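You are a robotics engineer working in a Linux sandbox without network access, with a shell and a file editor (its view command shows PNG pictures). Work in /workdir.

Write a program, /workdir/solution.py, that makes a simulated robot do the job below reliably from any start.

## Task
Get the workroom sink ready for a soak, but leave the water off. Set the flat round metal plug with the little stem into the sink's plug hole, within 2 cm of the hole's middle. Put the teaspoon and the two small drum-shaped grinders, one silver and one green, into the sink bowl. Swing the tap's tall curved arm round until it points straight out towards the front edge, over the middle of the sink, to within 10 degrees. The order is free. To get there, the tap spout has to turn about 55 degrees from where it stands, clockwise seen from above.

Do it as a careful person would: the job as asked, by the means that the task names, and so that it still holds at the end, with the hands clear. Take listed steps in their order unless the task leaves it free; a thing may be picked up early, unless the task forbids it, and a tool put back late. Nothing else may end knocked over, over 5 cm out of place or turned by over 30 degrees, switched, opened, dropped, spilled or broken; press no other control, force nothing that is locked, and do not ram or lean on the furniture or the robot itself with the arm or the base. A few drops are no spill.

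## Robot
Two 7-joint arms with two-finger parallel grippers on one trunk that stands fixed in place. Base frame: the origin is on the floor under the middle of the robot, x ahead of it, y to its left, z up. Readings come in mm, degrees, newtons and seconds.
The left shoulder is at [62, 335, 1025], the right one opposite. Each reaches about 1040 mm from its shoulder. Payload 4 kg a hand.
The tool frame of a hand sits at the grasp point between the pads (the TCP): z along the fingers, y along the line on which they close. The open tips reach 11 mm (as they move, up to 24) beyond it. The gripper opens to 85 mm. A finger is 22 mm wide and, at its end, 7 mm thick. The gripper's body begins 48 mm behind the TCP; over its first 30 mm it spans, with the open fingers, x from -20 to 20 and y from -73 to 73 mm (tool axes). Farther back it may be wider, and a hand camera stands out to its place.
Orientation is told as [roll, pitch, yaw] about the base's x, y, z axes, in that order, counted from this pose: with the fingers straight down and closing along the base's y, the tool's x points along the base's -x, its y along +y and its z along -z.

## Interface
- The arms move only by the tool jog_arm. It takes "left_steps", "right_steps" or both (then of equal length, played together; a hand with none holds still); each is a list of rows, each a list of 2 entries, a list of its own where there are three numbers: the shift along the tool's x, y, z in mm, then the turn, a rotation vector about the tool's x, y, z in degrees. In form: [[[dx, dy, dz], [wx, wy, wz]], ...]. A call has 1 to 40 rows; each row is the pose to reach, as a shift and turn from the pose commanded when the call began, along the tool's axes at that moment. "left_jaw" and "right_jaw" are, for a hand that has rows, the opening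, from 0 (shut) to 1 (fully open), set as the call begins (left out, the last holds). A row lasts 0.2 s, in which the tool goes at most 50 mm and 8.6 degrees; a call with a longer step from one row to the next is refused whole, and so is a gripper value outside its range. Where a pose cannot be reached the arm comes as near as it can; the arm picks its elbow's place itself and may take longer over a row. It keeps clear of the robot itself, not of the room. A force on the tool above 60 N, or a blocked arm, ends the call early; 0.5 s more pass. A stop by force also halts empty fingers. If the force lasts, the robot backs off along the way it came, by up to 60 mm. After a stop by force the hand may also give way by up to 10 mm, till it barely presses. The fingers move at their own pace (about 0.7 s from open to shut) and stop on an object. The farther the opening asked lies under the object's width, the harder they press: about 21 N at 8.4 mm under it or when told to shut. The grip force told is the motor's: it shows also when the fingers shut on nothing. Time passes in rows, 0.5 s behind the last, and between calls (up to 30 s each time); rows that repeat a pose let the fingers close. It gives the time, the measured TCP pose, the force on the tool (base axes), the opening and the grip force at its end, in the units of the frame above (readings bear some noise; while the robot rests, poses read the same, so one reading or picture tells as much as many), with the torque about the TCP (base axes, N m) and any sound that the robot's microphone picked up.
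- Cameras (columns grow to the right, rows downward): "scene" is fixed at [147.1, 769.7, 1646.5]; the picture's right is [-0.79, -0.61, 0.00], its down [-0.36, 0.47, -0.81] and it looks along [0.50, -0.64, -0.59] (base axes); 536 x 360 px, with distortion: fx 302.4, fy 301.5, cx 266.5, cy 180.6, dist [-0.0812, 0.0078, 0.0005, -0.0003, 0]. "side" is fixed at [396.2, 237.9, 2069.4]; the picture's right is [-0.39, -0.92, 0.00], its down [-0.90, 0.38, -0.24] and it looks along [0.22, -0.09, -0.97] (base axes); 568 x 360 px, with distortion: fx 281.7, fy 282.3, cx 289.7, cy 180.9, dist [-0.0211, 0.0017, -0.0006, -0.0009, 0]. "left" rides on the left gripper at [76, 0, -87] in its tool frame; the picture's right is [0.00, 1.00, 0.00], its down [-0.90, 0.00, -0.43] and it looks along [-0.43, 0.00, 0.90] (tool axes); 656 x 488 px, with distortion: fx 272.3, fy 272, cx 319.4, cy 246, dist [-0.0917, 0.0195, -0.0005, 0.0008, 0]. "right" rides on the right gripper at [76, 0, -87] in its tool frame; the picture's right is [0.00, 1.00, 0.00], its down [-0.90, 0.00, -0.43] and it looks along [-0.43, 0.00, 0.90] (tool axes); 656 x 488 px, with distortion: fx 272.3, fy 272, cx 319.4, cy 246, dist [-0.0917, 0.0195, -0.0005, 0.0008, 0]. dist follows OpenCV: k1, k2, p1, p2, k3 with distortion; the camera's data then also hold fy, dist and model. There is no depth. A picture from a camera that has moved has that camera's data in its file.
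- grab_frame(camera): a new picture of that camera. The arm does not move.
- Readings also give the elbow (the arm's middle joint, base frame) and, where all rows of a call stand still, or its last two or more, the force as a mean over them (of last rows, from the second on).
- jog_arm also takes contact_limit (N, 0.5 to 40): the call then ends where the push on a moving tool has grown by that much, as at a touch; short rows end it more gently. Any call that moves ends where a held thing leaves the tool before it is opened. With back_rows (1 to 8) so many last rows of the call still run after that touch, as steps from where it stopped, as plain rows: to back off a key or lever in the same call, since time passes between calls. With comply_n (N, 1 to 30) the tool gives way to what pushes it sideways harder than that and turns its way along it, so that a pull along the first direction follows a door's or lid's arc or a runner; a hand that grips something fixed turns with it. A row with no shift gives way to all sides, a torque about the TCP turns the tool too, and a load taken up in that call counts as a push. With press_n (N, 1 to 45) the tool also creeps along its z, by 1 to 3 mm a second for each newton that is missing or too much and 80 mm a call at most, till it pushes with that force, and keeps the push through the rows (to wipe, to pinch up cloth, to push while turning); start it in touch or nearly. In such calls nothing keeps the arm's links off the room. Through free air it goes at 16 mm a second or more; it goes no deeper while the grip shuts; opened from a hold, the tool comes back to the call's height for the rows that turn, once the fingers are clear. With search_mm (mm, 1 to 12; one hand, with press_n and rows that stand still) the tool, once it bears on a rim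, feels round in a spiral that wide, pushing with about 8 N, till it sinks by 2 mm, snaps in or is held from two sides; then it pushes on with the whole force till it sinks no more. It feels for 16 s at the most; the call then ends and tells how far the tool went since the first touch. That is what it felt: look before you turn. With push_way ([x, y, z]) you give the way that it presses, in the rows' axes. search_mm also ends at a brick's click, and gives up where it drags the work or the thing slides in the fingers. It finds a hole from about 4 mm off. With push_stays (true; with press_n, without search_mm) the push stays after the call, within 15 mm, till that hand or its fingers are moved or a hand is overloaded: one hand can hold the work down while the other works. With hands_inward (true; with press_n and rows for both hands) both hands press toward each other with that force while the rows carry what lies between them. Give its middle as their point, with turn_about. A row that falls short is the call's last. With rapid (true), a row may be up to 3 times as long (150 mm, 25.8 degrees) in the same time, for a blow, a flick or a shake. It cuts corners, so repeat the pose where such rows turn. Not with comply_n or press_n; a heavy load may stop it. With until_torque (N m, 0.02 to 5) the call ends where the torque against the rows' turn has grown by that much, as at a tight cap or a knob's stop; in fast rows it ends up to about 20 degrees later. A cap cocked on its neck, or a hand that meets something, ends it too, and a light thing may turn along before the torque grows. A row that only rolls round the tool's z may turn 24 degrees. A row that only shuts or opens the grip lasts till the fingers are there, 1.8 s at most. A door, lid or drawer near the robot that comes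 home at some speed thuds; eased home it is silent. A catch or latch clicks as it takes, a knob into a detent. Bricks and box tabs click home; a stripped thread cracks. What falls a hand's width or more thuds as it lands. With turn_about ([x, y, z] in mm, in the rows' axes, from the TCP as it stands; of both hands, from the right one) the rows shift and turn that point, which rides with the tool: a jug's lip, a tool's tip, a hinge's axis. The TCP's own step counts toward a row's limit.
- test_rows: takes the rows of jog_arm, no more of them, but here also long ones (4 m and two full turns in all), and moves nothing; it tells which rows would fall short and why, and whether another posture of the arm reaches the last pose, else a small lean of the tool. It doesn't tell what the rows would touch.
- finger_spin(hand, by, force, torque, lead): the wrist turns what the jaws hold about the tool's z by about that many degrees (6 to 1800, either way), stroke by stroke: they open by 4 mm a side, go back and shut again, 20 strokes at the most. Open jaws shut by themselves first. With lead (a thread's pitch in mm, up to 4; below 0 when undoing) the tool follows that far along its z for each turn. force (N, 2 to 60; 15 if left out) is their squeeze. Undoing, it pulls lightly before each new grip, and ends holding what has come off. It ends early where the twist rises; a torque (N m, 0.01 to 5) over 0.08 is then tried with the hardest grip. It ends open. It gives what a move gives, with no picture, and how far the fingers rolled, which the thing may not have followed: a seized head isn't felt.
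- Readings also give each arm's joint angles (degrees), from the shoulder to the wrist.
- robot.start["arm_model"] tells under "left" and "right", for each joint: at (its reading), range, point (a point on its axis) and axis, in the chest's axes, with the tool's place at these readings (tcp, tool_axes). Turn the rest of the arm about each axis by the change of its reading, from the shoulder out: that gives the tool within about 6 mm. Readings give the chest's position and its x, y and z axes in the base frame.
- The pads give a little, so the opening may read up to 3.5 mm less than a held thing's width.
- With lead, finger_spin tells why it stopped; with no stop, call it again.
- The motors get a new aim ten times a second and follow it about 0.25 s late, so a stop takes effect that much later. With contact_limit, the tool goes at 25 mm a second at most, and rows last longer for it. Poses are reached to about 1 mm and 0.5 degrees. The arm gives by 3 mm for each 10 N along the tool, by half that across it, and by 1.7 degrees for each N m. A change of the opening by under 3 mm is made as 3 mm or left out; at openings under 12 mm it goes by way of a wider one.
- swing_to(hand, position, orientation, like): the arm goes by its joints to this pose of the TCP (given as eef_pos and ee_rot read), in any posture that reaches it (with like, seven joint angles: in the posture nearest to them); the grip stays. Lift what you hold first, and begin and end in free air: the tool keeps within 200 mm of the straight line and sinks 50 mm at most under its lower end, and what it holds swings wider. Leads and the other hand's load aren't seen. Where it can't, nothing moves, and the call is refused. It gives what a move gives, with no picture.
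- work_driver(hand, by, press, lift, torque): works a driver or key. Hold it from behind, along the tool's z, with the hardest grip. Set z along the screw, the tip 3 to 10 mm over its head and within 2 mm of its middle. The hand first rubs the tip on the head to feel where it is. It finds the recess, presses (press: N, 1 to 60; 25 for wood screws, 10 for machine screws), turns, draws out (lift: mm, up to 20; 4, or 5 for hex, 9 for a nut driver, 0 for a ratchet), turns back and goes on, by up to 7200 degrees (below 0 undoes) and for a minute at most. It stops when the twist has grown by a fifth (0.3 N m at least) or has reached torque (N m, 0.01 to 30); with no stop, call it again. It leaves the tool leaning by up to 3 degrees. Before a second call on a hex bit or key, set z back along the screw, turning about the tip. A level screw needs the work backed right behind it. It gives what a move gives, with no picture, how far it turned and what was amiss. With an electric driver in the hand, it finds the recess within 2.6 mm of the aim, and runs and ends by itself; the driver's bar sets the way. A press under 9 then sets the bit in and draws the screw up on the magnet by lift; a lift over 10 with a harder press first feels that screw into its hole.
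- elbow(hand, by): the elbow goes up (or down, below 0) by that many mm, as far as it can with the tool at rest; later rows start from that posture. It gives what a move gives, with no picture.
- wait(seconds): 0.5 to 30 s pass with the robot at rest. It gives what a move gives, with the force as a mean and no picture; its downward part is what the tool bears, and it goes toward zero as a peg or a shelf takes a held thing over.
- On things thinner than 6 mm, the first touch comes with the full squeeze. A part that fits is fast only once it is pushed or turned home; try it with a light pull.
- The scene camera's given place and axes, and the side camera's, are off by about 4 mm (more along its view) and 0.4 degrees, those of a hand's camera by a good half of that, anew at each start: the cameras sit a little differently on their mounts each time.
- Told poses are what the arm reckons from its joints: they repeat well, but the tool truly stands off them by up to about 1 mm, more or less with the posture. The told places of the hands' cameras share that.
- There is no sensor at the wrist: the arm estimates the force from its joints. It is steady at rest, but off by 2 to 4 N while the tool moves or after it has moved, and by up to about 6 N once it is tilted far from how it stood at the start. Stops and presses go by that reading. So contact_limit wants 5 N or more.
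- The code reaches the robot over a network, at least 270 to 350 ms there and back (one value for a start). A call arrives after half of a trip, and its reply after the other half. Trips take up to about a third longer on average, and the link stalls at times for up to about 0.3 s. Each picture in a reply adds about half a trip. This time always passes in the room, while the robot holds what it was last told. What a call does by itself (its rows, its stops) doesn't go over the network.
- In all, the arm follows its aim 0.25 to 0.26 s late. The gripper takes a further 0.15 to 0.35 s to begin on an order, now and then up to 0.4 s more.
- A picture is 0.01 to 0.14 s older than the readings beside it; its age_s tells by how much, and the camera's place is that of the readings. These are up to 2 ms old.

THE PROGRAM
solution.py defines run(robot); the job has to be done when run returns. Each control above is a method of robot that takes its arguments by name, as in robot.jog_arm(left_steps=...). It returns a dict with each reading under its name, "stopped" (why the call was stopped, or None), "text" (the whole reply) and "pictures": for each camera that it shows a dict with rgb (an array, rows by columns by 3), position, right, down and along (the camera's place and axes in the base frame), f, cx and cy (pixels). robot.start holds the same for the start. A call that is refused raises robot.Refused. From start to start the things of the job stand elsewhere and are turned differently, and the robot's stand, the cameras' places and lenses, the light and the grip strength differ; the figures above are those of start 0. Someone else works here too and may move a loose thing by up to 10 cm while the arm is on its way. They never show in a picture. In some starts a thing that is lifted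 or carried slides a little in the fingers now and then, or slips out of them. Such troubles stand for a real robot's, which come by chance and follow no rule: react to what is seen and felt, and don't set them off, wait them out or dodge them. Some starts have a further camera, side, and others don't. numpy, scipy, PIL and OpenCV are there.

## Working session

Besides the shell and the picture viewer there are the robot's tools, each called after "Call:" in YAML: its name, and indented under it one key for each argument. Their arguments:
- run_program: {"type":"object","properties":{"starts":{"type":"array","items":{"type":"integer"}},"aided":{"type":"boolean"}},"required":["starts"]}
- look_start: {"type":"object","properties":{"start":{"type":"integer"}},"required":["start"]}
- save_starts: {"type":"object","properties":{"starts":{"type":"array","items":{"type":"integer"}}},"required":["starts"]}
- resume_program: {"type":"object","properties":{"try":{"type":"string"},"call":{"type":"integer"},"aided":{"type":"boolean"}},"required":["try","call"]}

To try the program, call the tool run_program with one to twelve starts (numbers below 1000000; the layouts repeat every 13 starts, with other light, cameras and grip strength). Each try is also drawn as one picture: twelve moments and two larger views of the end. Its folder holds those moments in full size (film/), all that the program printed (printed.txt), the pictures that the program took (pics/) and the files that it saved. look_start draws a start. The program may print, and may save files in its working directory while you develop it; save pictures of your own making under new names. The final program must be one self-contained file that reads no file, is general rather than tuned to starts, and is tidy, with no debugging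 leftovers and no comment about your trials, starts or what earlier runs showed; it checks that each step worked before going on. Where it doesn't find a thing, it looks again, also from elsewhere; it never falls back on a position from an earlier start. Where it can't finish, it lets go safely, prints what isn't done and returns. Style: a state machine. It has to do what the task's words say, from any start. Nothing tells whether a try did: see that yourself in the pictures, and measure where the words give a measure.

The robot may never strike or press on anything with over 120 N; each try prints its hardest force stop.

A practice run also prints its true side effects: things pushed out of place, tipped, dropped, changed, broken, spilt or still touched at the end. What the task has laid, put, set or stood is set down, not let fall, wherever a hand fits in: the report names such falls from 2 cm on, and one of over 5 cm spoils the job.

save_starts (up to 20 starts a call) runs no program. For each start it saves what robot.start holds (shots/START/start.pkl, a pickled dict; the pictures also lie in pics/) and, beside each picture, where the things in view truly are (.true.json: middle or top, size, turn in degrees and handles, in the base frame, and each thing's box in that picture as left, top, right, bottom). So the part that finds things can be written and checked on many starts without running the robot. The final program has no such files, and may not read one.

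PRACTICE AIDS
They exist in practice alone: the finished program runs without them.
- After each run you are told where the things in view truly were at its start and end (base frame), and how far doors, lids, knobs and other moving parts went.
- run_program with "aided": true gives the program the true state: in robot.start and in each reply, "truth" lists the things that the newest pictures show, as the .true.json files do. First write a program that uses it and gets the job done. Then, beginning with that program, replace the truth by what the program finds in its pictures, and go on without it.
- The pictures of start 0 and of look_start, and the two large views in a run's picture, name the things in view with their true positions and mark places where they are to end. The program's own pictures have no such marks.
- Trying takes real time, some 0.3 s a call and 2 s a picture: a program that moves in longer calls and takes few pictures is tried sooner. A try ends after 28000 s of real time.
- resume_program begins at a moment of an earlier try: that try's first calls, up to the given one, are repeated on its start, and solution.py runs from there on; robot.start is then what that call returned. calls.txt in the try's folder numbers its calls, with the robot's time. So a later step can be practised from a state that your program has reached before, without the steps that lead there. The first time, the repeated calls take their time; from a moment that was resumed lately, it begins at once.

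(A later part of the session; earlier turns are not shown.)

Call:
run_program:
  starts: [102,103,104,106,109,113]
  aided: true

```text
start 102: the program ran to its end; ended at 253 s after 98 calls; force stops 0; side effects: none; picture: runs/009_start102/film.png
truly, at the start (base frame, mm): plug middle [1001.0, 167.0, 923.0], turned -49.0 degrees; kitchen sink plug hole top [825.0, -210.0, 740.0], turned -97.0 degrees; used sticky grinder middle [652.0, 139.0, 931.0], turned -171.0 degrees; sink bowl inside top [796.0, -206.0, 740.0], turned -97.0 degrees; used sticky grinder middle [668.0, -545.0, 931.0], turned -128.0 degrees; teaspoon middle [514.0, -725.0, 917.0], turned 74.0 degrees; tap spout middle [977.0, -292.0, 1182.0], turned to 55.0 degrees (shut 0.0, open 60.0)
truly, at the end (base frame, mm): plug middle [828.0, -210.0, 754.0], turned -95.0 degrees; kitchen sink plug hole top [825.0, -210.0, 740.0], turned -97.0 degrees; used sticky grinder middle [751.0, -105.0, 761.0], turned 168.0 degrees; sink bowl inside top [796.0, -206.0, 740.0], turned -97.0 degrees; used sticky grinder middle [730.0, -303.0, 761.0], turned -105.0 degrees; teaspoon middle [852.0, -317.0, 747.0], turned -159.0 degrees; tap spout middle [952.0, -224.0, 1182.0], turned to -0.3 degrees (shut 0.0, open 60.0)
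truly, parts that move: tap spout turns from 0 (shut) to 60 (open) degrees: 55 at the start, -0.3 to 55.8 on the way, -0.3 at the end; tap lever turns from 0 (shut) to 40 (open) degrees: -0 at the start, -0 to -0 on the way, -0 at the end; left sink unit sink cupboard door turns from 0 (shut) to 94 (open) degrees: 0 at the start, 0 to 0 on the way, 0 at the end; top sink unit drawer slides from 0 (shut) to 475 (open) mm: 0 at the start, 0 to 0 on the way, 0 at the end; right sink unit sink cupboard door turns from 0 (shut) to 94 (open) degrees: 0 at the start, 0 to 0 on the way, 0 at the end; second sink unit drawer slides from 0 (shut) to 475 (open) mm: 0 at the start, 0 to 0 on the way, 0 at the end; wall cupboard third door turns from 0 (shut) to 100 (open) degrees: 0 at the start, 0 to 0 on the way, 0 at the end
, 20.2] q [-12, 66, -28, 45, 21, 54, 16] F [0.2, 0.6, 0.7] w 85.1 g 0 
   #80 grab right
      find ['SPOON'] n 1 z 740.0 score 0.46 at (77.1-101.8j) off (7.1-1.8j) turn 205.1
> choose 
> check_plug teaspoon
   #81 t212 jog_arm r n=5 sag 12 pose [-26.0, -14.4, 920.1, 14.9, 20.2] q [0, 50, -21, 59, 20, 54, -11] F [0.9, -1.1, -1.5] w 85.1 g 0 
   #82 grab right
      find ['OPEN_HOLE_SHAPE'] n 1 z 740.0 score 0.49 at (26.1+1.9j) off (-3.9+1.9j) turn 0.0
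      find ['PLUG'] n 1 z 740.0 score 0.64 at (32.9+0.5j) off (0.9+3.4j) turn 0.0
> choose 
> check_spout teaspoon
   #83 t216 jog_arm r n=11 sag 3 pose [-23.1, -109.5, 1273.1, -16.9, 51.7] q [11, 26, -4, 53, 34, 60, -42] F [-1.0, 0.1, -3.2] w 85.1 g 0 
   #84 grab right
   #85 t219 jog_arm r n=7 sag 28 pose [-28.0, -219.9, 1258.6, 22.8, 57.0] q [-51, 31, -56, 65, 2, 43, 27] F [-0.9, -1.4, 0.4] w 85.1 g 0 
   #86 t221 elbow r n=0 sag 5 pose [-27.8, -220.7, 1258.0, 22.7, 57.0] q [-33, 23, -20, 66, -30, 47, 47] F [-1.4, -2.6, 2.0] w 85.1 g 0 
   #87 grab right
      spout (0.5041775107774735, 55.0)
> turn_spout teaspoon
   #88 t224 jog_arm r n=5 sag 8 pose [78.2, -178.5, 1173.4, 25.7, 49.9] q [-19, 42, -13, 42, -20, 54, 38] F [-0.9, -0.2, 1.1] w 85.1 g 0 
   #89 t228 jog_arm r n=14 sag 10 mit=7.00 pose [123.1, -156.8, 1127.4, 25.7, 49.8] q [-15, 50, -11, 34, -18, 53, 36] F [-2.8, -0.6, 0.3] w 85.1 g 0 
   #90 t230 jog_arm r n=5 sag 9 jaw=0.00 pose [123.1, -156.3, 1126.8, 25.8, 50.1] q [-15, 50, -12, 35, -18, 52, 36] F [-1.6, -0.1, 1.0] w 22.4 g 31 
   #91 t239 jog_arm r n=19 sag 20 mit=30.00 pose [41.9, 2.4, 1127.3, -29.8, 49.9] q [34, 54, 42, 32, 5, 68, -52] F [-3.6, -4.7, -6.9] w 22.4 g 31 
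   #92 t242 jog_arm r n=5 sag 20 jaw=1.00 pose [41.7, 2.5, 1127.5, -30.0, 50.2] q [34, 53, 42, 33, 5, 67, -53] F [-0.2, -1.2, 0.1] w 85.1 g 0 
   #93 t244 jog_arm r n=5 sag 21 pose [-1.1, 25.6, 1172.4, -29.5, 50.1] q [39, 49, 43, 33, 7, 72, -52] F [-0.8, 0.4, 0.0] w 85.1 g 0 
> check_spout teaspoon
   #94 t246 jog_arm r n=5 sag 5 pose [-131.4, 18.4, 1288.0, -5.0, 51.9] q [55, 17, 40, 67, 17, 55, -36] F [-0.8, -1.7, 0.5] w 85.1 g 0 
   #95 grab right
   #96 t249 jog_arm r n=7 sag 1 pose [-100.2, -98.6, 1289.3, 34.8, 52.1] q [-6, 15, 8, 66, -39, 61, 49] F [-2.3, -1.5, 2.1] w 85.1 g 0 
   #97 grab right
      spout (0.42491680420957234, -0.5)
> finish teaspoon
   #98 t252 jog_arm r n=11 sag -0 pose [-396.2, -308.1, 1199.4, -19.2, 20.1] q [-8, -11, 13, 91, 4, 79, -4] F [0.5, 0.2, 1.9] w 85.1 g 0 
The sink is ready for a soak.

start 103: the program ran to its end; ended at 305 s after 110 calls; force stops 0; side effects: none; picture: runs/009_start103/film.png
truly, at the start (base frame, mm): plug middle [916.0, 493.0, 923.0], turned 148.0 degrees; kitchen sink plug hole top [809.0, 189.0, 740.0], turned -93.0 degrees; used sticky grinder middle [553.0, 637.0, 931.0], turned -128.0 degrees; sink bowl inside top [779.0, 190.0, 740.0], turned -93.0 degrees; used sticky grinder middle [818.0, -341.0, 931.0], turned -17.0 degrees; teaspoon middle [654.0, -228.0, 917.0], turned -22.0 degrees; tap spout middle [965.0, 116.0, 1182.0], turned to 55.0 degrees (shut 0.0, open 60.0)
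truly, at the end (base frame, mm): plug middle [813.0, 191.0, 753.0], turned 97.0 degrees; kitchen sink plug hole top [809.0, 189.0, 740.0], turned -93.0 degrees; used sticky grinder middle [721.0, 96.0, 761.0], turned 180.0 degrees; sink bowl inside top [779.0, 190.0, 740.0], turned -93.0 degrees; used sticky grinder middle [735.0, 274.0, 761.0], turned 106.0 degrees; teaspoon middle [856.0, 289.0, 747.0], turned -24.0 degrees; tap spout middle [935.0, 181.0, 1182.0], turned to 0.5 degrees (shut 0.0, open 60.0)
truly, parts that move: tap spout turns from 0 (shut) to 60 (open) degrees: 55 at the start, 0.5 to 55.4 on the way, 0.5 at the end; spray bottle trigger turns from 0 (shut) to 20 (open) degrees: -0 at the start, -0 to -0 on the way, -0 at the end; tap lever turns from 0 (shut) to 40 (open) degrees: -0 at the start, -0 to -0 on the way, -0 at the end; right sink unit sink cupboard door turns from 0 (shut) to 94 (open) degrees: 0 at the start, 0 to 0 on the way, 0 at the end; top sink unit drawer slides from 0 (shut) to 475 (open) mm: 0 at the start, 0 to 0 on the way, 0 at the end; second sink unit drawer slides from 0 (shut) to 475 (open) mm: 0 at the start, 0 to 0 on the way, 0 at the end; left sink unit sink cupboard door turns from 0 (shut) to 94 (open) degrees: 0 at the start, 0 to 0 on the way, 0 at the end; wall cupboard third door turns from 0 (shut) to 100 (open) degrees: 0 at the start, 0 to 0 on the way, 0 at the end
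check_spout teaspoon
   #91 t241 jog_arm l n=10 sag 9 pose [-9.1, -54.4, 1259.0, -36.8, 57.0] q [-10, 30, -26, 55, -20, 48, 40] F [-0.1, -2.1, 0.8] w 85.2 g 0 
   #92 grab left
   #93 t244 jog_arm l n=7 sag 6 pose [-31.7, -164.7, 1273.3, 3.0, 52.2] q [44, 33, 26, 42, 10, 60, -30] F [1.3, -1.5, -1.5] w 85.2 g 0 
   #94 grab left
      spout (0.570157439992137, 55.0)
> turn_spout teaspoon
   #95 t249 jog_arm l n=17 sag 12 pose [-424.9, 261.5, 1200.0, 28.3, 20.0] q [40, -18, 43, 92, 19, 83, -21] F [0.9, -1.3, -0.4] w 85.2 g 0 
   #96 t253 swing_to l n=0 sag -0 pose [-423.4, 261.7, 1199.8, 27.9, 20.2] q [-23, -10, 2, 90, 0, 79, 0] F [0.6, -1.7, -1.3] w 85.2 g 0 
   #97 t259 jog_arm r n=20 sag 18 pose [81.7, -195.4, 1162.4, 38.6, 59.9] q [4, 46, -34, 49, 12, 30, 14] F [0.6, 0.9, 2.0] w 84.7 g 0 
   #98 t262 jog_arm r n=14 sag 17 mit=7.00 pose [122.7, -157.1, 1129.0, 39.1, 60.2] q [10, 56, -32, 35, 12, 34, 16] F [-0.5, 2.5, 1.1] w 84.7 g 0 
   #99 t265 jog_arm r n=5 sag 17 jaw=0.00 pose [123.3, -157.6, 1128.6, 39.1, 60.2] q [10, 56, -32, 35, 12, 34, 16] F [0.7, 3.2, 0.0] w 22.3 g 38 
   #100 t273 jog_arm r n=19 sag -0 mit=30.00 pose [42.0, -3.3, 1128.9, 24.6, 60.0] q [39, 56, 0, 29, 24, 38, -28] F [0.8, 0.1, 0.6] w 22.3 g 38 
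   #101 t277 jog_arm r n=5 sag -0 jaw=1.00 pose [40.8, -1.1, 1128.2, 25.3, 60.1] q [39, 56, 0, 29, 24, 38, -28] F [0.6, 0.9, -1.3] w 85.2 g 0 
   #102 t279 jog_arm r n=5 sag -0 pose [-10.2, -25.3, 1161.9, 25.3, 60.2] q [41, 44, 3, 47, 26, 32, -33] F [0.4, 1.9, 0.7] w 85.2 g 0 
> check_spout teaspoon
   #103 t285 jog_arm r n=22 sag 4 pose [-373.8, -691.0, 1202.2, -21.8, 20.0] q [22, -14, 34, 91, 12, 81, -12] F [-0.7, 0.9, -0.3] w 85.2 g 0 
   #104 t289 swing_to r n=0 sag -1 pose [-375.5, -691.1, 1199.9, -21.9, 19.9] q [-24, -10, 1, 90, 0, 80, 0] F [0.8, -0.7, 1.8] w 85.2 g 0 
   #105 t292 jog_arm l n=11 sag 2 pose [-112.2, 80.5, 1288.4, -27.7, 51.9] q [-15, 14, -6, 68, -34, 59, 47] F [1.9, -1.7, -0.5] w 85.2 g 0 
   #106 grab left
   #107 t296 jog_arm l n=7 sag 1 pose [-126.3, -40.7, 1288.2, 12.4, 52.4] q [46, 14, 22, 69, 28, 56, -43] F [2.7, -3.1, -1.1] w 85.2 g 0 
   #108 grab left
      spout (0.41445200099958623, 1.0)
> finish teaspoon
   #109 t301 jog_arm l n=13 sag 8 pose [-424.8, 261.5, 1201.2, 27.8, 19.7] q [34, -16, 40, 91, 16, 82, -17] F [0.7, 0.3, -0.6] w 85.2 g 0 
   #110 t305 swing_to l n=0 sag -1 pose [-423.9, 261.9, 1199.5, 27.8, 20.1] q [-22, -10, 2, 90, 1, 79, 0] F [0.8, -1.2, -1.3] w 85.2 g 0 
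The sink is ready for a soak.

start 104: the program ran to its end; ended at 295 s after 117 calls; force stops 0; side effects: none; picture: runs/009_start104/film.png
truly, at the start (base frame, mm): plug middle [633.0, 401.0, 923.0], turned 149.0 degrees; kitchen sink plug hole top [872.0, 36.0, 740.0], turned -88.0 degrees; used sticky grinder middle [560.0, 537.0, 931.0], turned 71.0 degrees; sink bowl inside top [842.0, 35.0, 740.0], turned -88.0 degrees; used sticky grinder middle [921.0, -316.0, 931.0], turned -172.0 degrees; teaspoon middle [715.0, -418.0, 917.0], turned 173.0 degrees; tap spout middle [1034.0, -23.0, 1182.0], turned to 55.0 degrees (shut 0.0, open 60.0)
truly, at the end (base frame, mm): plug middle [875.0, 35.0, 754.0], turned 155.0 degrees; kitchen sink plug hole top [872.0, 36.0, 740.0], turned -88.0 degrees; used sticky grinder middle [789.0, 130.0, 761.0], turned 41.0 degrees; sink bowl inside top [842.0, 35.0, 740.0], turned -88.0 degrees; used sticky grinder middle [848.0, -93.0, 761.0], turned 168.0 degrees; teaspoon middle [768.0, -22.0, 747.0], turned -96.0 degrees; tap spout middle [999.0, 39.0, 1182.0], turned to 0.5 degrees (shut 0.0, open 60.0); granite mortar middle [686.0, 630.0, 946.0], turned 92.0 degrees
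truly, parts that move: tap spout turns from 0 (shut) to 60 (open) degrees: 55 at the start, 0.5 to 55 on the way, 0.5 at the end; spray bottle trigger turns from 0 (shut) to 20 (open) degrees: -0 at the start, -0 to -0 on the way, -0 at the end; tap lever turns from 0 (shut) to 40 (open) degrees: -0 at the start, -0 to -0 on the way, -0 at the end; left sink unit sink cupboard door turns from 0 (shut) to 94 (open) degrees: 0 at the start, 0 to 0 on the way, 0 at the end; top sink unit drawer slides from 0 (shut) to 475 (open) mm: 0 at the start, 0 to 0 on the way, 0 at the end; right sink unit sink cupboard door turns from 0 (shut) to 94 (open) degrees: 0 at the start, 0 to 0 on the way, 0 at the end; second sink unit drawer slides from 0 (shut) to 475 (open) mm: 0 at the start, 0 to 0 on the way, 0 at the end; wall cupboard third door turns from 0 (shut) to 100 (open) degrees: 0 at the start, 0 to 0 on the way, 0 at the end
1, -22.4, 25.1] q [14, 59, -18, 42, 19, 56, -7] F [-1.1, 0.2, -1.4] w 85.2 g 0 
   #99 grab left
      find ['OPEN_HOLE_SHAPE'] n 1 z 740.0 score 0.36 at (24.7-2.4j) off (-5.3-2.4j) turn 0.0
      find ['PLUG'] n 1 z 740.0 score 0.51 at (29.2+0.1j) off (0.8-0.4j) turn 0.0
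> choose 
> check_spout teaspoon
   #100 t248 jog_arm l n=20 sag -0 pose [-460.7, 462.5, 1201.9, 23.0, 20.1] q [-22, -10, 3, 90, 1, 80, 0] F [0.0, 0.9, -1.5] w 85.2 g 0 
   #101 t253 jog_arm r n=17 sag 15 pose [-39.8, -128.9, 1258.3, -9.0, 57.0] q [16, 40, -36, 40, 65, 64, -50] F [1.1, -3.3, 0.7] w 85.2 g 0 
   #102 grab right
   #103 t255 jog_arm r n=7 sag 58 pose [-17.0, -242.5, 1257.2, 31.6, 57.3] q [-21, 49, -73, 39, 36, 56, 16] F [1.5, -1.7, 2.0] w 85.2 g 0 
   #104 t259 elbow r n=0 sag 7 pose [-16.8, -242.6, 1257.6, 31.4, 57.2] q [-9, 38, -17, 40, -22, 54, 38] F [2.1, -1.3, 0.7] w 85.2 g 0 
   #105 grab right
      spout (0.4946968098231942, 53.5)
> turn_spout teaspoon
   #106 t262 jog_arm r n=5 sag 1 pose [64.1, -167.9, 1161.2, 13.2, 59.9] q [13, 45, 4, 46, -11, 29, 10] F [0.7, -3.0, 1.3] w 85.2 g 0 
   #107 t265 jog_arm r n=13 sag 3 mit=7.00 pose [117.6, -153.8, 1128.4, 13.1, 59.9] q [13, 57, 5, 27, -11, 36, 7] F [1.0, -2.4, 2.7] w 85.2 g 0 
   #108 t269 jog_arm r n=5 sag 4 jaw=0.00 pose [118.4, -154.1, 1129.2, 13.2, 59.9] q [13, 58, 5, 26, -11, 37, 7] F [-1.6, -5.2, 1.0] w 22.3 g 37 
   #109 t277 jog_arm r n=18 sag 9 mit=30.00 pose [42.0, 0.2, 1129.1, -1.3, 60.1] q [40, 58, 35, 28, 0, 44, -35] F [0.2, -5.6, 1.9] w 22.3 g 36 
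   #110 t280 jog_arm r n=5 sag 9 jaw=1.00 pose [42.4, 1.7, 1128.6, -0.6, 60.1] q [40, 58, 35, 29, 0, 43, -34] F [1.0, -3.8, 2.0] w 85.2 g 0 
   #111 t281 jog_arm r n=5 sag 14 pose [-14.2, 1.8, 1160.5, -0.6, 60.2] q [48, 48, 38, 45, 3, 38, -35] F [0.0, -3.3, 0.4] w 85.2 g 0 
> check_spout teaspoon
   #112 t283 jog_arm r n=5 sag 5 pose [-133.2, -5.1, 1289.3, 2.1, 51.9] q [51, 35, 33, 38, 2, 64, -27] F [1.3, -2.3, 1.4] w 85.2 g 0 
   #113 grab right
   #114 t287 jog_arm r n=7 sag 1 pose [-86.4, -117.9, 1288.5, 41.5, 52.1] q [8, 34, 1, 36, -31, 67, 37] F [0.7, -1.4, 3.1] w 85.2 g 0 
   #115 grab right
      spout (0.4145848413980152, -0.5)
> finish teaspoon
   #116 t292 jog_arm r n=17 sag 1 pose [-492.2, -495.8, 1201.6, -26.8, 19.9] q [5, -11, 24, 90, 6, 80, -6] F [-0.1, -2.0, -0.7] w 85.2 g 0 
   #117 t294 swing_to r n=0 sag -1 pose [-493.3, -492.4, 1200.3, -26.9, 20.0] q [-24, -10, 2, 90, 0, 79, 1] F [-0.2, -3.2, -0.6] w 85.2 g 0 
The sink is ready for a soak.

start 106: the program ran to its end; ended at 262 s after 98 calls; force stops 0; side effects: none; picture: runs/009_start106/film.png
truly, at the start (base frame, mm): plug middle [176.0, 1037.0, 923.0], turned 143.0 degrees; kitchen sink plug hole top [532.0, 669.0, 740.0], turned -45.0 degrees; used sticky grinder middle [288.0, 870.0, 931.0], turned 142.0 degrees; sink bowl inside top [510.0, 647.0, 740.0], turned -45.0 degrees; used sticky grinder middle [832.0, 379.0, 931.0], turned -31.0 degrees; teaspoon middle [688.0, 344.0, 917.0], turned -57.0 degrees; tap spout middle [690.0, 737.0, 1182.0], turned to 55.0 degrees (shut 0.0, open 60.0)
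truly, at the end (base frame, mm): plug middle [533.0, 672.0, 754.0], turned 99.0 degrees; kitchen sink plug hole top [532.0, 669.0, 740.0], turned -45.0 degrees; used sticky grinder middle [617.0, 578.0, 761.0], turned 79.0 degrees; sink bowl inside top [510.0, 647.0, 740.0], turned -45.0 degrees; used sticky grinder middle [475.0, 789.0, 761.0], turned 54.0 degrees; teaspoon middle [423.0, 664.0, 747.0], turned 102.0 degrees; tap spout middle [621.0, 759.0, 1182.0], turned to -0.1 degrees (shut 0.0, open 60.0)
truly, parts that move: tap spout turns from 0 (shut) to 60 (open) degrees: 55 at the start, -0.1 to 55.7 on the way, -0.1 at the end; spray bottle trigger turns from 0 (shut) to 20 (open) degrees: -0 at the start, -0 to -0 on the way, -0 at the end; tap lever turns from 0 (shut) to 40 (open) degrees: -0 at the start, -0 to -0 on the way, -0 at the end; right sink unit sink cupboard door turns from 0 (shut) to 94 (open) degrees: 0 at the start, 0 to 0 on the way, 0 at the end; top sink unit drawer slides from 0 (shut) to 475 (open) mm: 0 at the start, 0 to 0 on the way, 0 at the end; second sink unit drawer slides from 0 (shut) to 475 (open) mm: 0 at the start, 0 to 0 on the way, 0 at the end; left sink unit sink cupboard door turns from 0 (shut) to 94 (open) degrees: 0 at the start, 0 to 0 on the way, 0 at the end; wall cupboard third door turns from 0 (shut) to 100 (open) degrees: 0 at the start, 0 to 0 on the way, 0 at the end
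, 20.0] q [-45, 26, -13, 104, 11, 32, -9] F [0.0, 2.4, -0.8] w 85.1 g 0 
   #80 grab left
      find ['OPEN_HOLE_SHAPE'] n 1 z 740.0 score 0.35 at (24.8-1.6j) off (-5.2-1.6j) turn 0.0
      find ['PLUG'] n 1 z 740.0 score 0.60 at (29.5+0j) off (0.5-1j) turn 0.0
> choose 
> check_spout teaspoon
   #81 t212 jog_arm l n=10 sag 2 pose [-1.5, -46.1, 1258.0, -40.5, 57.0] q [-90, 9, -47, 87, -40, 47, 59] F [2.6, 1.2, -1.4] w 85.1 g 0 
   #82 grab left
   #83 t216 jog_arm l n=7 sag 1 pose [-30.9, -154.6, 1273.6, -0.5, 52.1] q [-28, 9, -29, 78, 45, 59, -56] F [0.4, 2.4, 0.0] w 85.1 g 0 
   #84 grab left
      spout (0.5616162086931432, 55.0)
> turn_spout teaspoon
   #85 t218 jog_arm l n=6 sag 0 pose [82.9, -180.8, 1175.6, 31.4, 44.8] q [-10, 43, -18, 37, 56, 89, -74] F [-1.6, 1.5, 2.6] w 85.1 g 0 
   #86 t223 jog_arm l n=14 sag 0 mit=7.00 pose [124.4, -157.0, 1130.3, 31.4, 44.8] q [-14, 45, -17, 41, 55, 82, -75] F [0.0, 0.8, 0.7] w 85.1 g 0 
   #87 t226 jog_arm l n=5 sag 0 jaw=0.00 pose [124.4, -156.8, 1130.3, 31.4, 44.8] q [-14, 45, -17, 41, 55, 82, -75] F [-0.2, 1.5, 1.2] w 22.4 g 38 
   #88 t234 jog_arm l n=19 sag 21 mit=30.00 pose [40.7, -1.5, 1130.3, -24.1, 45.4] q [-90, 23, -64, 93, 18, 32, 4] F [-0.6, -0.5, 3.2] w 22.4 g 38 
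   #89 t238 jog_arm l n=5 sag 21 jaw=1.00 pose [40.4, -1.6, 1129.9, -24.0, 45.3] q [-90, 23, -64, 93, 18, 32, 4] F [1.4, 2.2, -0.7] w 84.7 g 0 
   #90 t240 jog_arm l n=5 sag 16 pose [-0.3, 19.2, 1175.9, -23.5, 45.3] q [-106, 17, -77, 93, 9, 38, 11] F [1.5, 1.1, -1.0] w 84.7 g 0 
> check_spout teaspoon
   #91 t242 jog_arm l n=7 sag 8 pose [-230.0, -18.3, 1199.9, -19.9, 20.1] q [-145, 16, -135, 90, 16, 81, -14] F [-0.8, -0.1, 0.5] w 84.7 g 0 
   #92 t249 swing_to l n=0 sag 1 pose [-230.5, -19.9, 1200.6, -19.9, 20.3] q [-25, -11, 1, 91, 0, 80, 1] F [-0.3, 0.6, -0.3] w 84.7 g 0 
   #93 t252 jog_arm l n=6 sag 6 pose [-109.8, 85.6, 1286.8, -29.4, 51.7] q [-20, -12, 38, 92, -30, 61, 51] F [2.4, 0.7, -1.0] w 84.7 g 0 
   #94 grab left
   #95 t255 jog_arm l n=7 sag 23 pose [-128.4, -33.6, 1289.4, 11.2, 51.9] q [-85, -20, -53, 90, 8, 55, -31] F [-0.8, 1.6, -0.3] w 84.7 g 0 
   #96 grab left
      spout (0.4319557757606999, 0.5)
> finish teaspoon
   #97 t259 jog_arm l n=8 sag 2 pose [-230.5, -18.9, 1200.7, -20.1, 19.8] q [-60, -12, -24, 90, -9, 81, 11] F [-0.8, 0.7, -0.1] w 84.7 g 0 
   #98 t261 swing_to l n=0 sag 0 pose [-230.5, -18.8, 1199.9, -20.1, 20.0] q [-25, -11, 1, 91, 0, 80, 2] F [-1.0, 0.5, -0.1] w 84.7 g 0 
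The sink is ready for a soak.

start 109: the program ran to its end; ended at 315 s after 115 calls; force stops 0; side effects: none; picture: runs/009_start109/film.png
truly, at the start (base frame, mm): plug middle [1034.0, 492.0, 923.0], turned -151.0 degrees; kitchen sink plug hole top [844.0, 119.0, 740.0], turned -90.0 degrees; used sticky grinder middle [575.0, 433.0, 931.0], turned -133.0 degrees; sink bowl inside top [814.0, 119.0, 740.0], turned -90.0 degrees; used sticky grinder middle [911.0, -207.0, 931.0], turned -167.0 degrees; teaspoon middle [937.0, -331.0, 917.0], turned 71.0 degrees; tap spout middle [1005.0, 56.0, 1182.0], turned to 55.0 degrees (shut 0.0, open 60.0)
truly, at the end (base frame, mm): plug middle [851.0, 117.0, 753.0], turned -132.0 degrees; kitchen sink plug hole top [844.0, 119.0, 740.0], turned -90.0 degrees; used sticky grinder middle [765.0, 17.0, 761.0], turned -168.0 degrees; sink bowl inside top [814.0, 119.0, 740.0], turned -90.0 degrees; used sticky grinder middle [765.0, 189.0, 761.0], turned -118.0 degrees; teaspoon middle [892.0, 21.0, 747.0], turned 29.0 degrees; tap spout middle [972.0, 116.0, 1182.0], turned to 2.1 degrees (shut 0.0, open 60.0)
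truly, parts that move: tap spout turns from 0 (shut) to 60 (open) degrees: 55 at the start, 2.1 to 56.6 on the way, 2.1 at the end; spray bottle trigger turns from 0 (shut) to 20 (open) degrees: -0 at the start, -0 to -0 on the way, -0 at the end; tap lever turns from 0 (shut) to 40 (open) degrees: -0 at the start, -0 to -0 on the way, -0 at the end; right sink unit sink cupboard door turns from 0 (shut) to 94 (open) degrees: 0 at the start, 0 to 0 on the way, 0 at the end; left sink unit sink cupboard door turns from 0 (shut) to 94 (open) degrees: 0 at the start, 0 to 0 on the way, 0 at the end; top sink unit drawer slides from 0 (shut) to 475 (open) mm: 0 at the start, 0 to 0 on the way, 0 at the end; second sink unit drawer slides from 0 (shut) to 475 (open) mm: 0 at the start, 0 to 0 on the way, 0 at the end; wall cupboard third door turns from 0 (shut) to 100 (open) degrees: 0 at the start, 0 to 0 on the way, 0 at the end
39 at (26.4+3.5j) off (-3.6+3.5j) turn 0.0
      find ['PLUG'] n 1 z 740.0 score 0.53 at (31.9+0.4j) off (-0.5-0.1j) turn 0.0
> choose 
> check_spout teaspoon
   #97 t262 jog_arm l n=10 sag 26 pose [3.4, -39.7, 1260.2, -42.9, 56.8] q [-4, 47, -49, 31, 14, 58, 25] F [-0.1, 1.8, 0.0] w 85.1 g 0 
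   #98 t264 elbow l n=0 sag 5 pose [3.6, -40.4, 1260.4, -43.1, 57.2] q [3, 42, -16, 32, -20, 57, 36] F [0.0, 2.2, -0.5] w 85.1 g 0 
   #99 grab left
   #100 t267 jog_arm l n=7 sag 3 pose [-41.2, -146.7, 1258.3, -2.7, 56.9] q [44, 41, 25, 34, 11, 56, -32] F [-0.4, 1.8, -1.9] w 85.1 g 0 
   #101 grab left
      spout (0.5446355848804344, 54.5)
> turn_spout teaspoon
   #102 t273 jog_arm l n=19 sag 13 pose [-449.4, 365.6, 1198.7, 24.8, 19.9] q [41, -18, 44, 92, 20, 83, -20] F [0.8, -0.2, 0.2] w 85.1 g 0 
   #103 t277 swing_to l n=0 sag -0 pose [-449.4, 364.2, 1200.2, 24.9, 20.1] q [-23, -10, 2, 90, 0, 79, 0] F [-0.3, 0.2, -0.6] w 85.1 g 0 
   #104 t282 jog_arm r n=19 sag 9 pose [76.4, -187.9, 1158.4, 30.2, 59.6] q [4, 48, -22, 43, -3, 33, 22] F [-1.1, -1.4, -1.0] w 85.1 g 0 
   #105 t285 jog_arm r n=13 sag 8 mit=7.00 pose [120.9, -156.2, 1129.5, 30.8, 59.9] q [9, 59, -19, 25, -2, 40, 21] F [-1.7, -1.0, 0.0] w 84.8 g 0 
   #106 t288 jog_arm r n=5 sag 10 jaw=0.00 pose [120.8, -155.8, 1129.8, 30.8, 59.9] q [9, 59, -19, 25, -2, 40, 21] F [1.4, 0.8, -0.6] w 22.4 g 24 
   #107 t296 jog_arm r n=19 sag 1 mit=30.00 pose [39.9, -2.1, 1129.8, 16.5, 60.2] q [38, 54, 15, 34, 8, 35, -23] F [-6.0, -3.5, 1.5] w 22.4 g 23 
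   #108 t299 jog_arm r n=5 sag 1 jaw=1.00 pose [39.8, -1.7, 1129.8, 16.6, 60.1] q [38, 54, 15, 34, 8, 35, -23] F [-1.9, -0.8, -1.0] w 85.1 g 0 
   #109 t302 jog_arm r n=5 sag 2 pose [-11.5, -17.6, 1159.3, 16.7, 60.2] q [42, 44, 17, 50, 10, 30, -26] F [-0.7, -0.9, -0.8] w 85.1 g 0 
> check_spout teaspoon
   #110 t304 jog_arm r n=6 sag -0 pose [-123.1, -59.8, 1288.6, 19.2, 52.2] q [42, 29, 11, 45, 8, 56, -16] F [-0.7, 0.0, -0.9] w 85.1 g 0 
   #111 grab right
   #112 t307 jog_arm r n=4 sag 2 pose [-92.3, -113.7, 1288.8, 38.9, 51.8] q [18, 30, -6, 43, -12, 57, 19] F [-1.4, -0.1, 0.8] w 85.1 g 0 
   #113 grab right
      spout (0.4444162492729976, -1.0)
> finish teaspoon
   #114 t312 jog_arm r n=18 sag 1 pose [-450.0, -592.4, 1198.9, -24.8, 20.0] q [2, -11, 21, 91, 6, 80, -6] F [0.0, -0.6, 0.7] w 85.1 g 0 
   #115 t315 swing_to r n=0 sag -1 pose [-450.1, -592.3, 1200.4, -24.8, 20.0] q [-22, -10, 3, 90, 0, 80, 0] F [-0.9, 0.3, 0.3] w 85.1 g 0 
The sink is ready for a soak.

start 113: the program ran to its end; ended at 286 s after 102 calls; force stops 0; side effects: none; picture: runs/009_start113/film.png
truly, at the start (base frame, mm): plug middle [752.0, 562.0, 923.0], turned -151.0 degrees; kitchen sink plug hole top [879.0, 116.0, 740.0], turned -83.0 degrees; used sticky grinder middle [548.0, 389.0, 931.0], turned 72.0 degrees; sink bowl inside top [849.0, 113.0, 740.0], turned -83.0 degrees; used sticky grinder middle [791.0, -440.0, 931.0], turned 78.0 degrees; teaspoon middle [643.0, -392.0, 917.0], turned -56.0 degrees; tap spout middle [1046.0, 71.0, 1182.0], turned to 55.0 degrees (shut 0.0, open 60.0)
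truly, at the end (base frame, mm): plug middle [880.0, 115.0, 754.0], turned 166.0 degrees; kitchen sink plug hole top [879.0, 116.0, 740.0], turned -83.0 degrees; used sticky grinder middle [784.0, 206.0, 761.0], turned 55.0 degrees; sink bowl inside top [849.0, 113.0, 740.0], turned -83.0 degrees; used sticky grinder middle [810.0, 9.0, 761.0], turned 121.0 degrees; teaspoon middle [941.0, -2.0, 747.0], turned 17.0 degrees; tap spout middle [1005.0, 130.0, 1182.0], turned to 0.6 degrees (shut 0.0, open 60.0); granite mortar middle [646.0, 693.0, 946.0], turned 97.0 degrees
truly, parts that move: tap spout turns from 0 (shut) to 60 (open) degrees: 55 at the start, 0.6 to 55.6 on the way, 0.6 at the end; spray bottle trigger turns from 0 (shut) to 20 (open) degrees: -0 at the start, -0 to -0 on the way, -0 at the end; tap lever turns from 0 (shut) to 40 (open) degrees: -0 at the start, -0 to -0 on the way, -0 at the end; left sink unit sink cupboard door turns from 0 (shut) to 94 (open) degrees: 0 at the start, 0 to 0 on the way, 0 at the end; top sink unit drawer slides from 0 (shut) to 475 (open) mm: 0 at the start, 0 to 0 on the way, 0 at the end; second sink unit drawer slides from 0 (shut) to 475 (open) mm: 0 at the start, 0 to 0 on the way, 0 at the end; right sink unit sink cupboard door turns from 0 (shut) to 94 (open) degrees: 0 at the start, 0 to 0 on the way, 0 at the end
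0 score 0.37 at (25.3+2.1j) off (-4.7+2.1j) turn 0.0
      find ['PLUG'] n 1 z 740.0 score 0.58 at (30.1-1.2j) off (0.6+0.1j) turn 0.0
> choose 
> check_spout teaspoon
   #84 t229 jog_arm l n=10 sag 17 pose [6.6, -24.9, 1242.8, -47.4, 61.5] q [-6, 48, -46, 35, 7, 48, 30] F [2.7, 0.5, 0.7] w 84.6 g 0 
   #85 grab left
   #86 t233 jog_arm l n=7 sag -4 pose [-49.2, -133.2, 1245.5, -7.3, 62.4] q [42, 43, 21, 37, 21, 48, -40] F [4.0, -0.3, 1.0] w 84.6 g 0 
   #87 grab left
      spout (0.610899677588557, 55.0)
> turn_spout teaspoon
   #88 t239 jog_arm l n=20 sag 11 pose [-438.8, 418.6, 1198.1, 18.2, 20.0] q [34, -17, 40, 92, 17, 82, -17] F [-0.4, -0.6, 0.9] w 84.6 g 0 
   #89 t244 swing_to l n=0 sag 0 pose [-442.5, 417.3, 1200.4, 18.6, 20.0] q [-25, -11, 1, 91, 0, 80, 1] F [-1.4, -1.2, 0.4] w 84.6 g 0 
   #90 t250 jog_arm r n=26 sag 29 pose [66.9, -180.9, 1152.5, 23.5, 70.3] q [-2, 56, -42, 45, 22, 18, 12] F [-1.5, -0.2, -0.4] w 85.0 g 0 
   #91 t253 elbow r n=0 sag 7 pose [66.7, -180.9, 1152.8, 23.6, 70.2] q [6, 52, -14, 45, -31, 19, 45] F [-1.8, -0.6, -1.1] w 85.0 g 0 
   #92 t257 jog_arm r n=14 sag 5 mit=7.00 pose [122.7, -157.4, 1129.0, 23.6, 70.2] q [12, 66, -4, 18, -27, 31, 34] F [-2.6, -1.0, 0.5] w 85.0 g 0 
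   #93 t260 jog_arm r n=5 sag 6 jaw=0.00 pose [122.5, -157.2, 1128.3, 23.7, 70.1] q [12, 66, -4, 18, -27, 31, 34] F [-1.1, 1.0, -0.2] w 22.2 g 30 
   #94 t268 jog_arm r n=19 sag 21 mit=30.00 pose [41.4, -1.4, 1128.4, 9.1, 69.8] q [46, 59, 44, 39, -25, 21, -12] F [1.5, -2.7, 0.1] w 22.2 g 30 
   #95 t270 jog_arm r n=5 sag 21 jaw=1.00 pose [41.4, -0.4, 1127.7, 9.7, 69.8] q [45, 59, 43, 39, -25, 20, -11] F [-1.5, -1.2, -0.2] w 84.6 g 0 
   #96 t272 jog_arm r n=5 sag 22 pose [-19.1, -11.3, 1149.6, 9.8, 69.8] q [52, 48, 41, 58, -23, 13, -7] F [-2.4, -1.8, -1.0] w 84.6 g 0 
> check_spout teaspoon
   #97 t275 jog_arm r n=5 sag 27 pose [-143.6, -7.2, 1272.4, 1.9, 57.0] q [65, 40, 59, 43, -18, 55, -20] F [-0.5, -1.4, -0.7] w 84.6 g 0 
   #98 t278 elbow r n=0 sag 4 pose [-143.7, -7.0, 1273.5, 1.9, 57.0] q [55, 36, 28, 42, 12, 54, -33] F [-0.1, -1.8, 1.0] w 84.6 g 0 
   #99 grab right
   #100 t281 jog_arm r n=7 sag 8 pose [-94.7, -127.6, 1271.2, 42.1, 57.1] q [3, 37, -24, 41, -16, 55, 36] F [-2.0, -1.1, -0.8] w 84.6 g 0 
   #101 grab right
      spout (0.4926985060925691, 0.0)
> finish teaspoon
   #102 t286 jog_arm r n=18 sag -1 pose [-543.8, -532.7, 1199.0, -31.2, 20.0] q [-18, -10, 7, 91, 1, 79, 0] F [0.8, 0.6, -0.1] w 84.6 g 0 
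The sink is ready for a soak.
```

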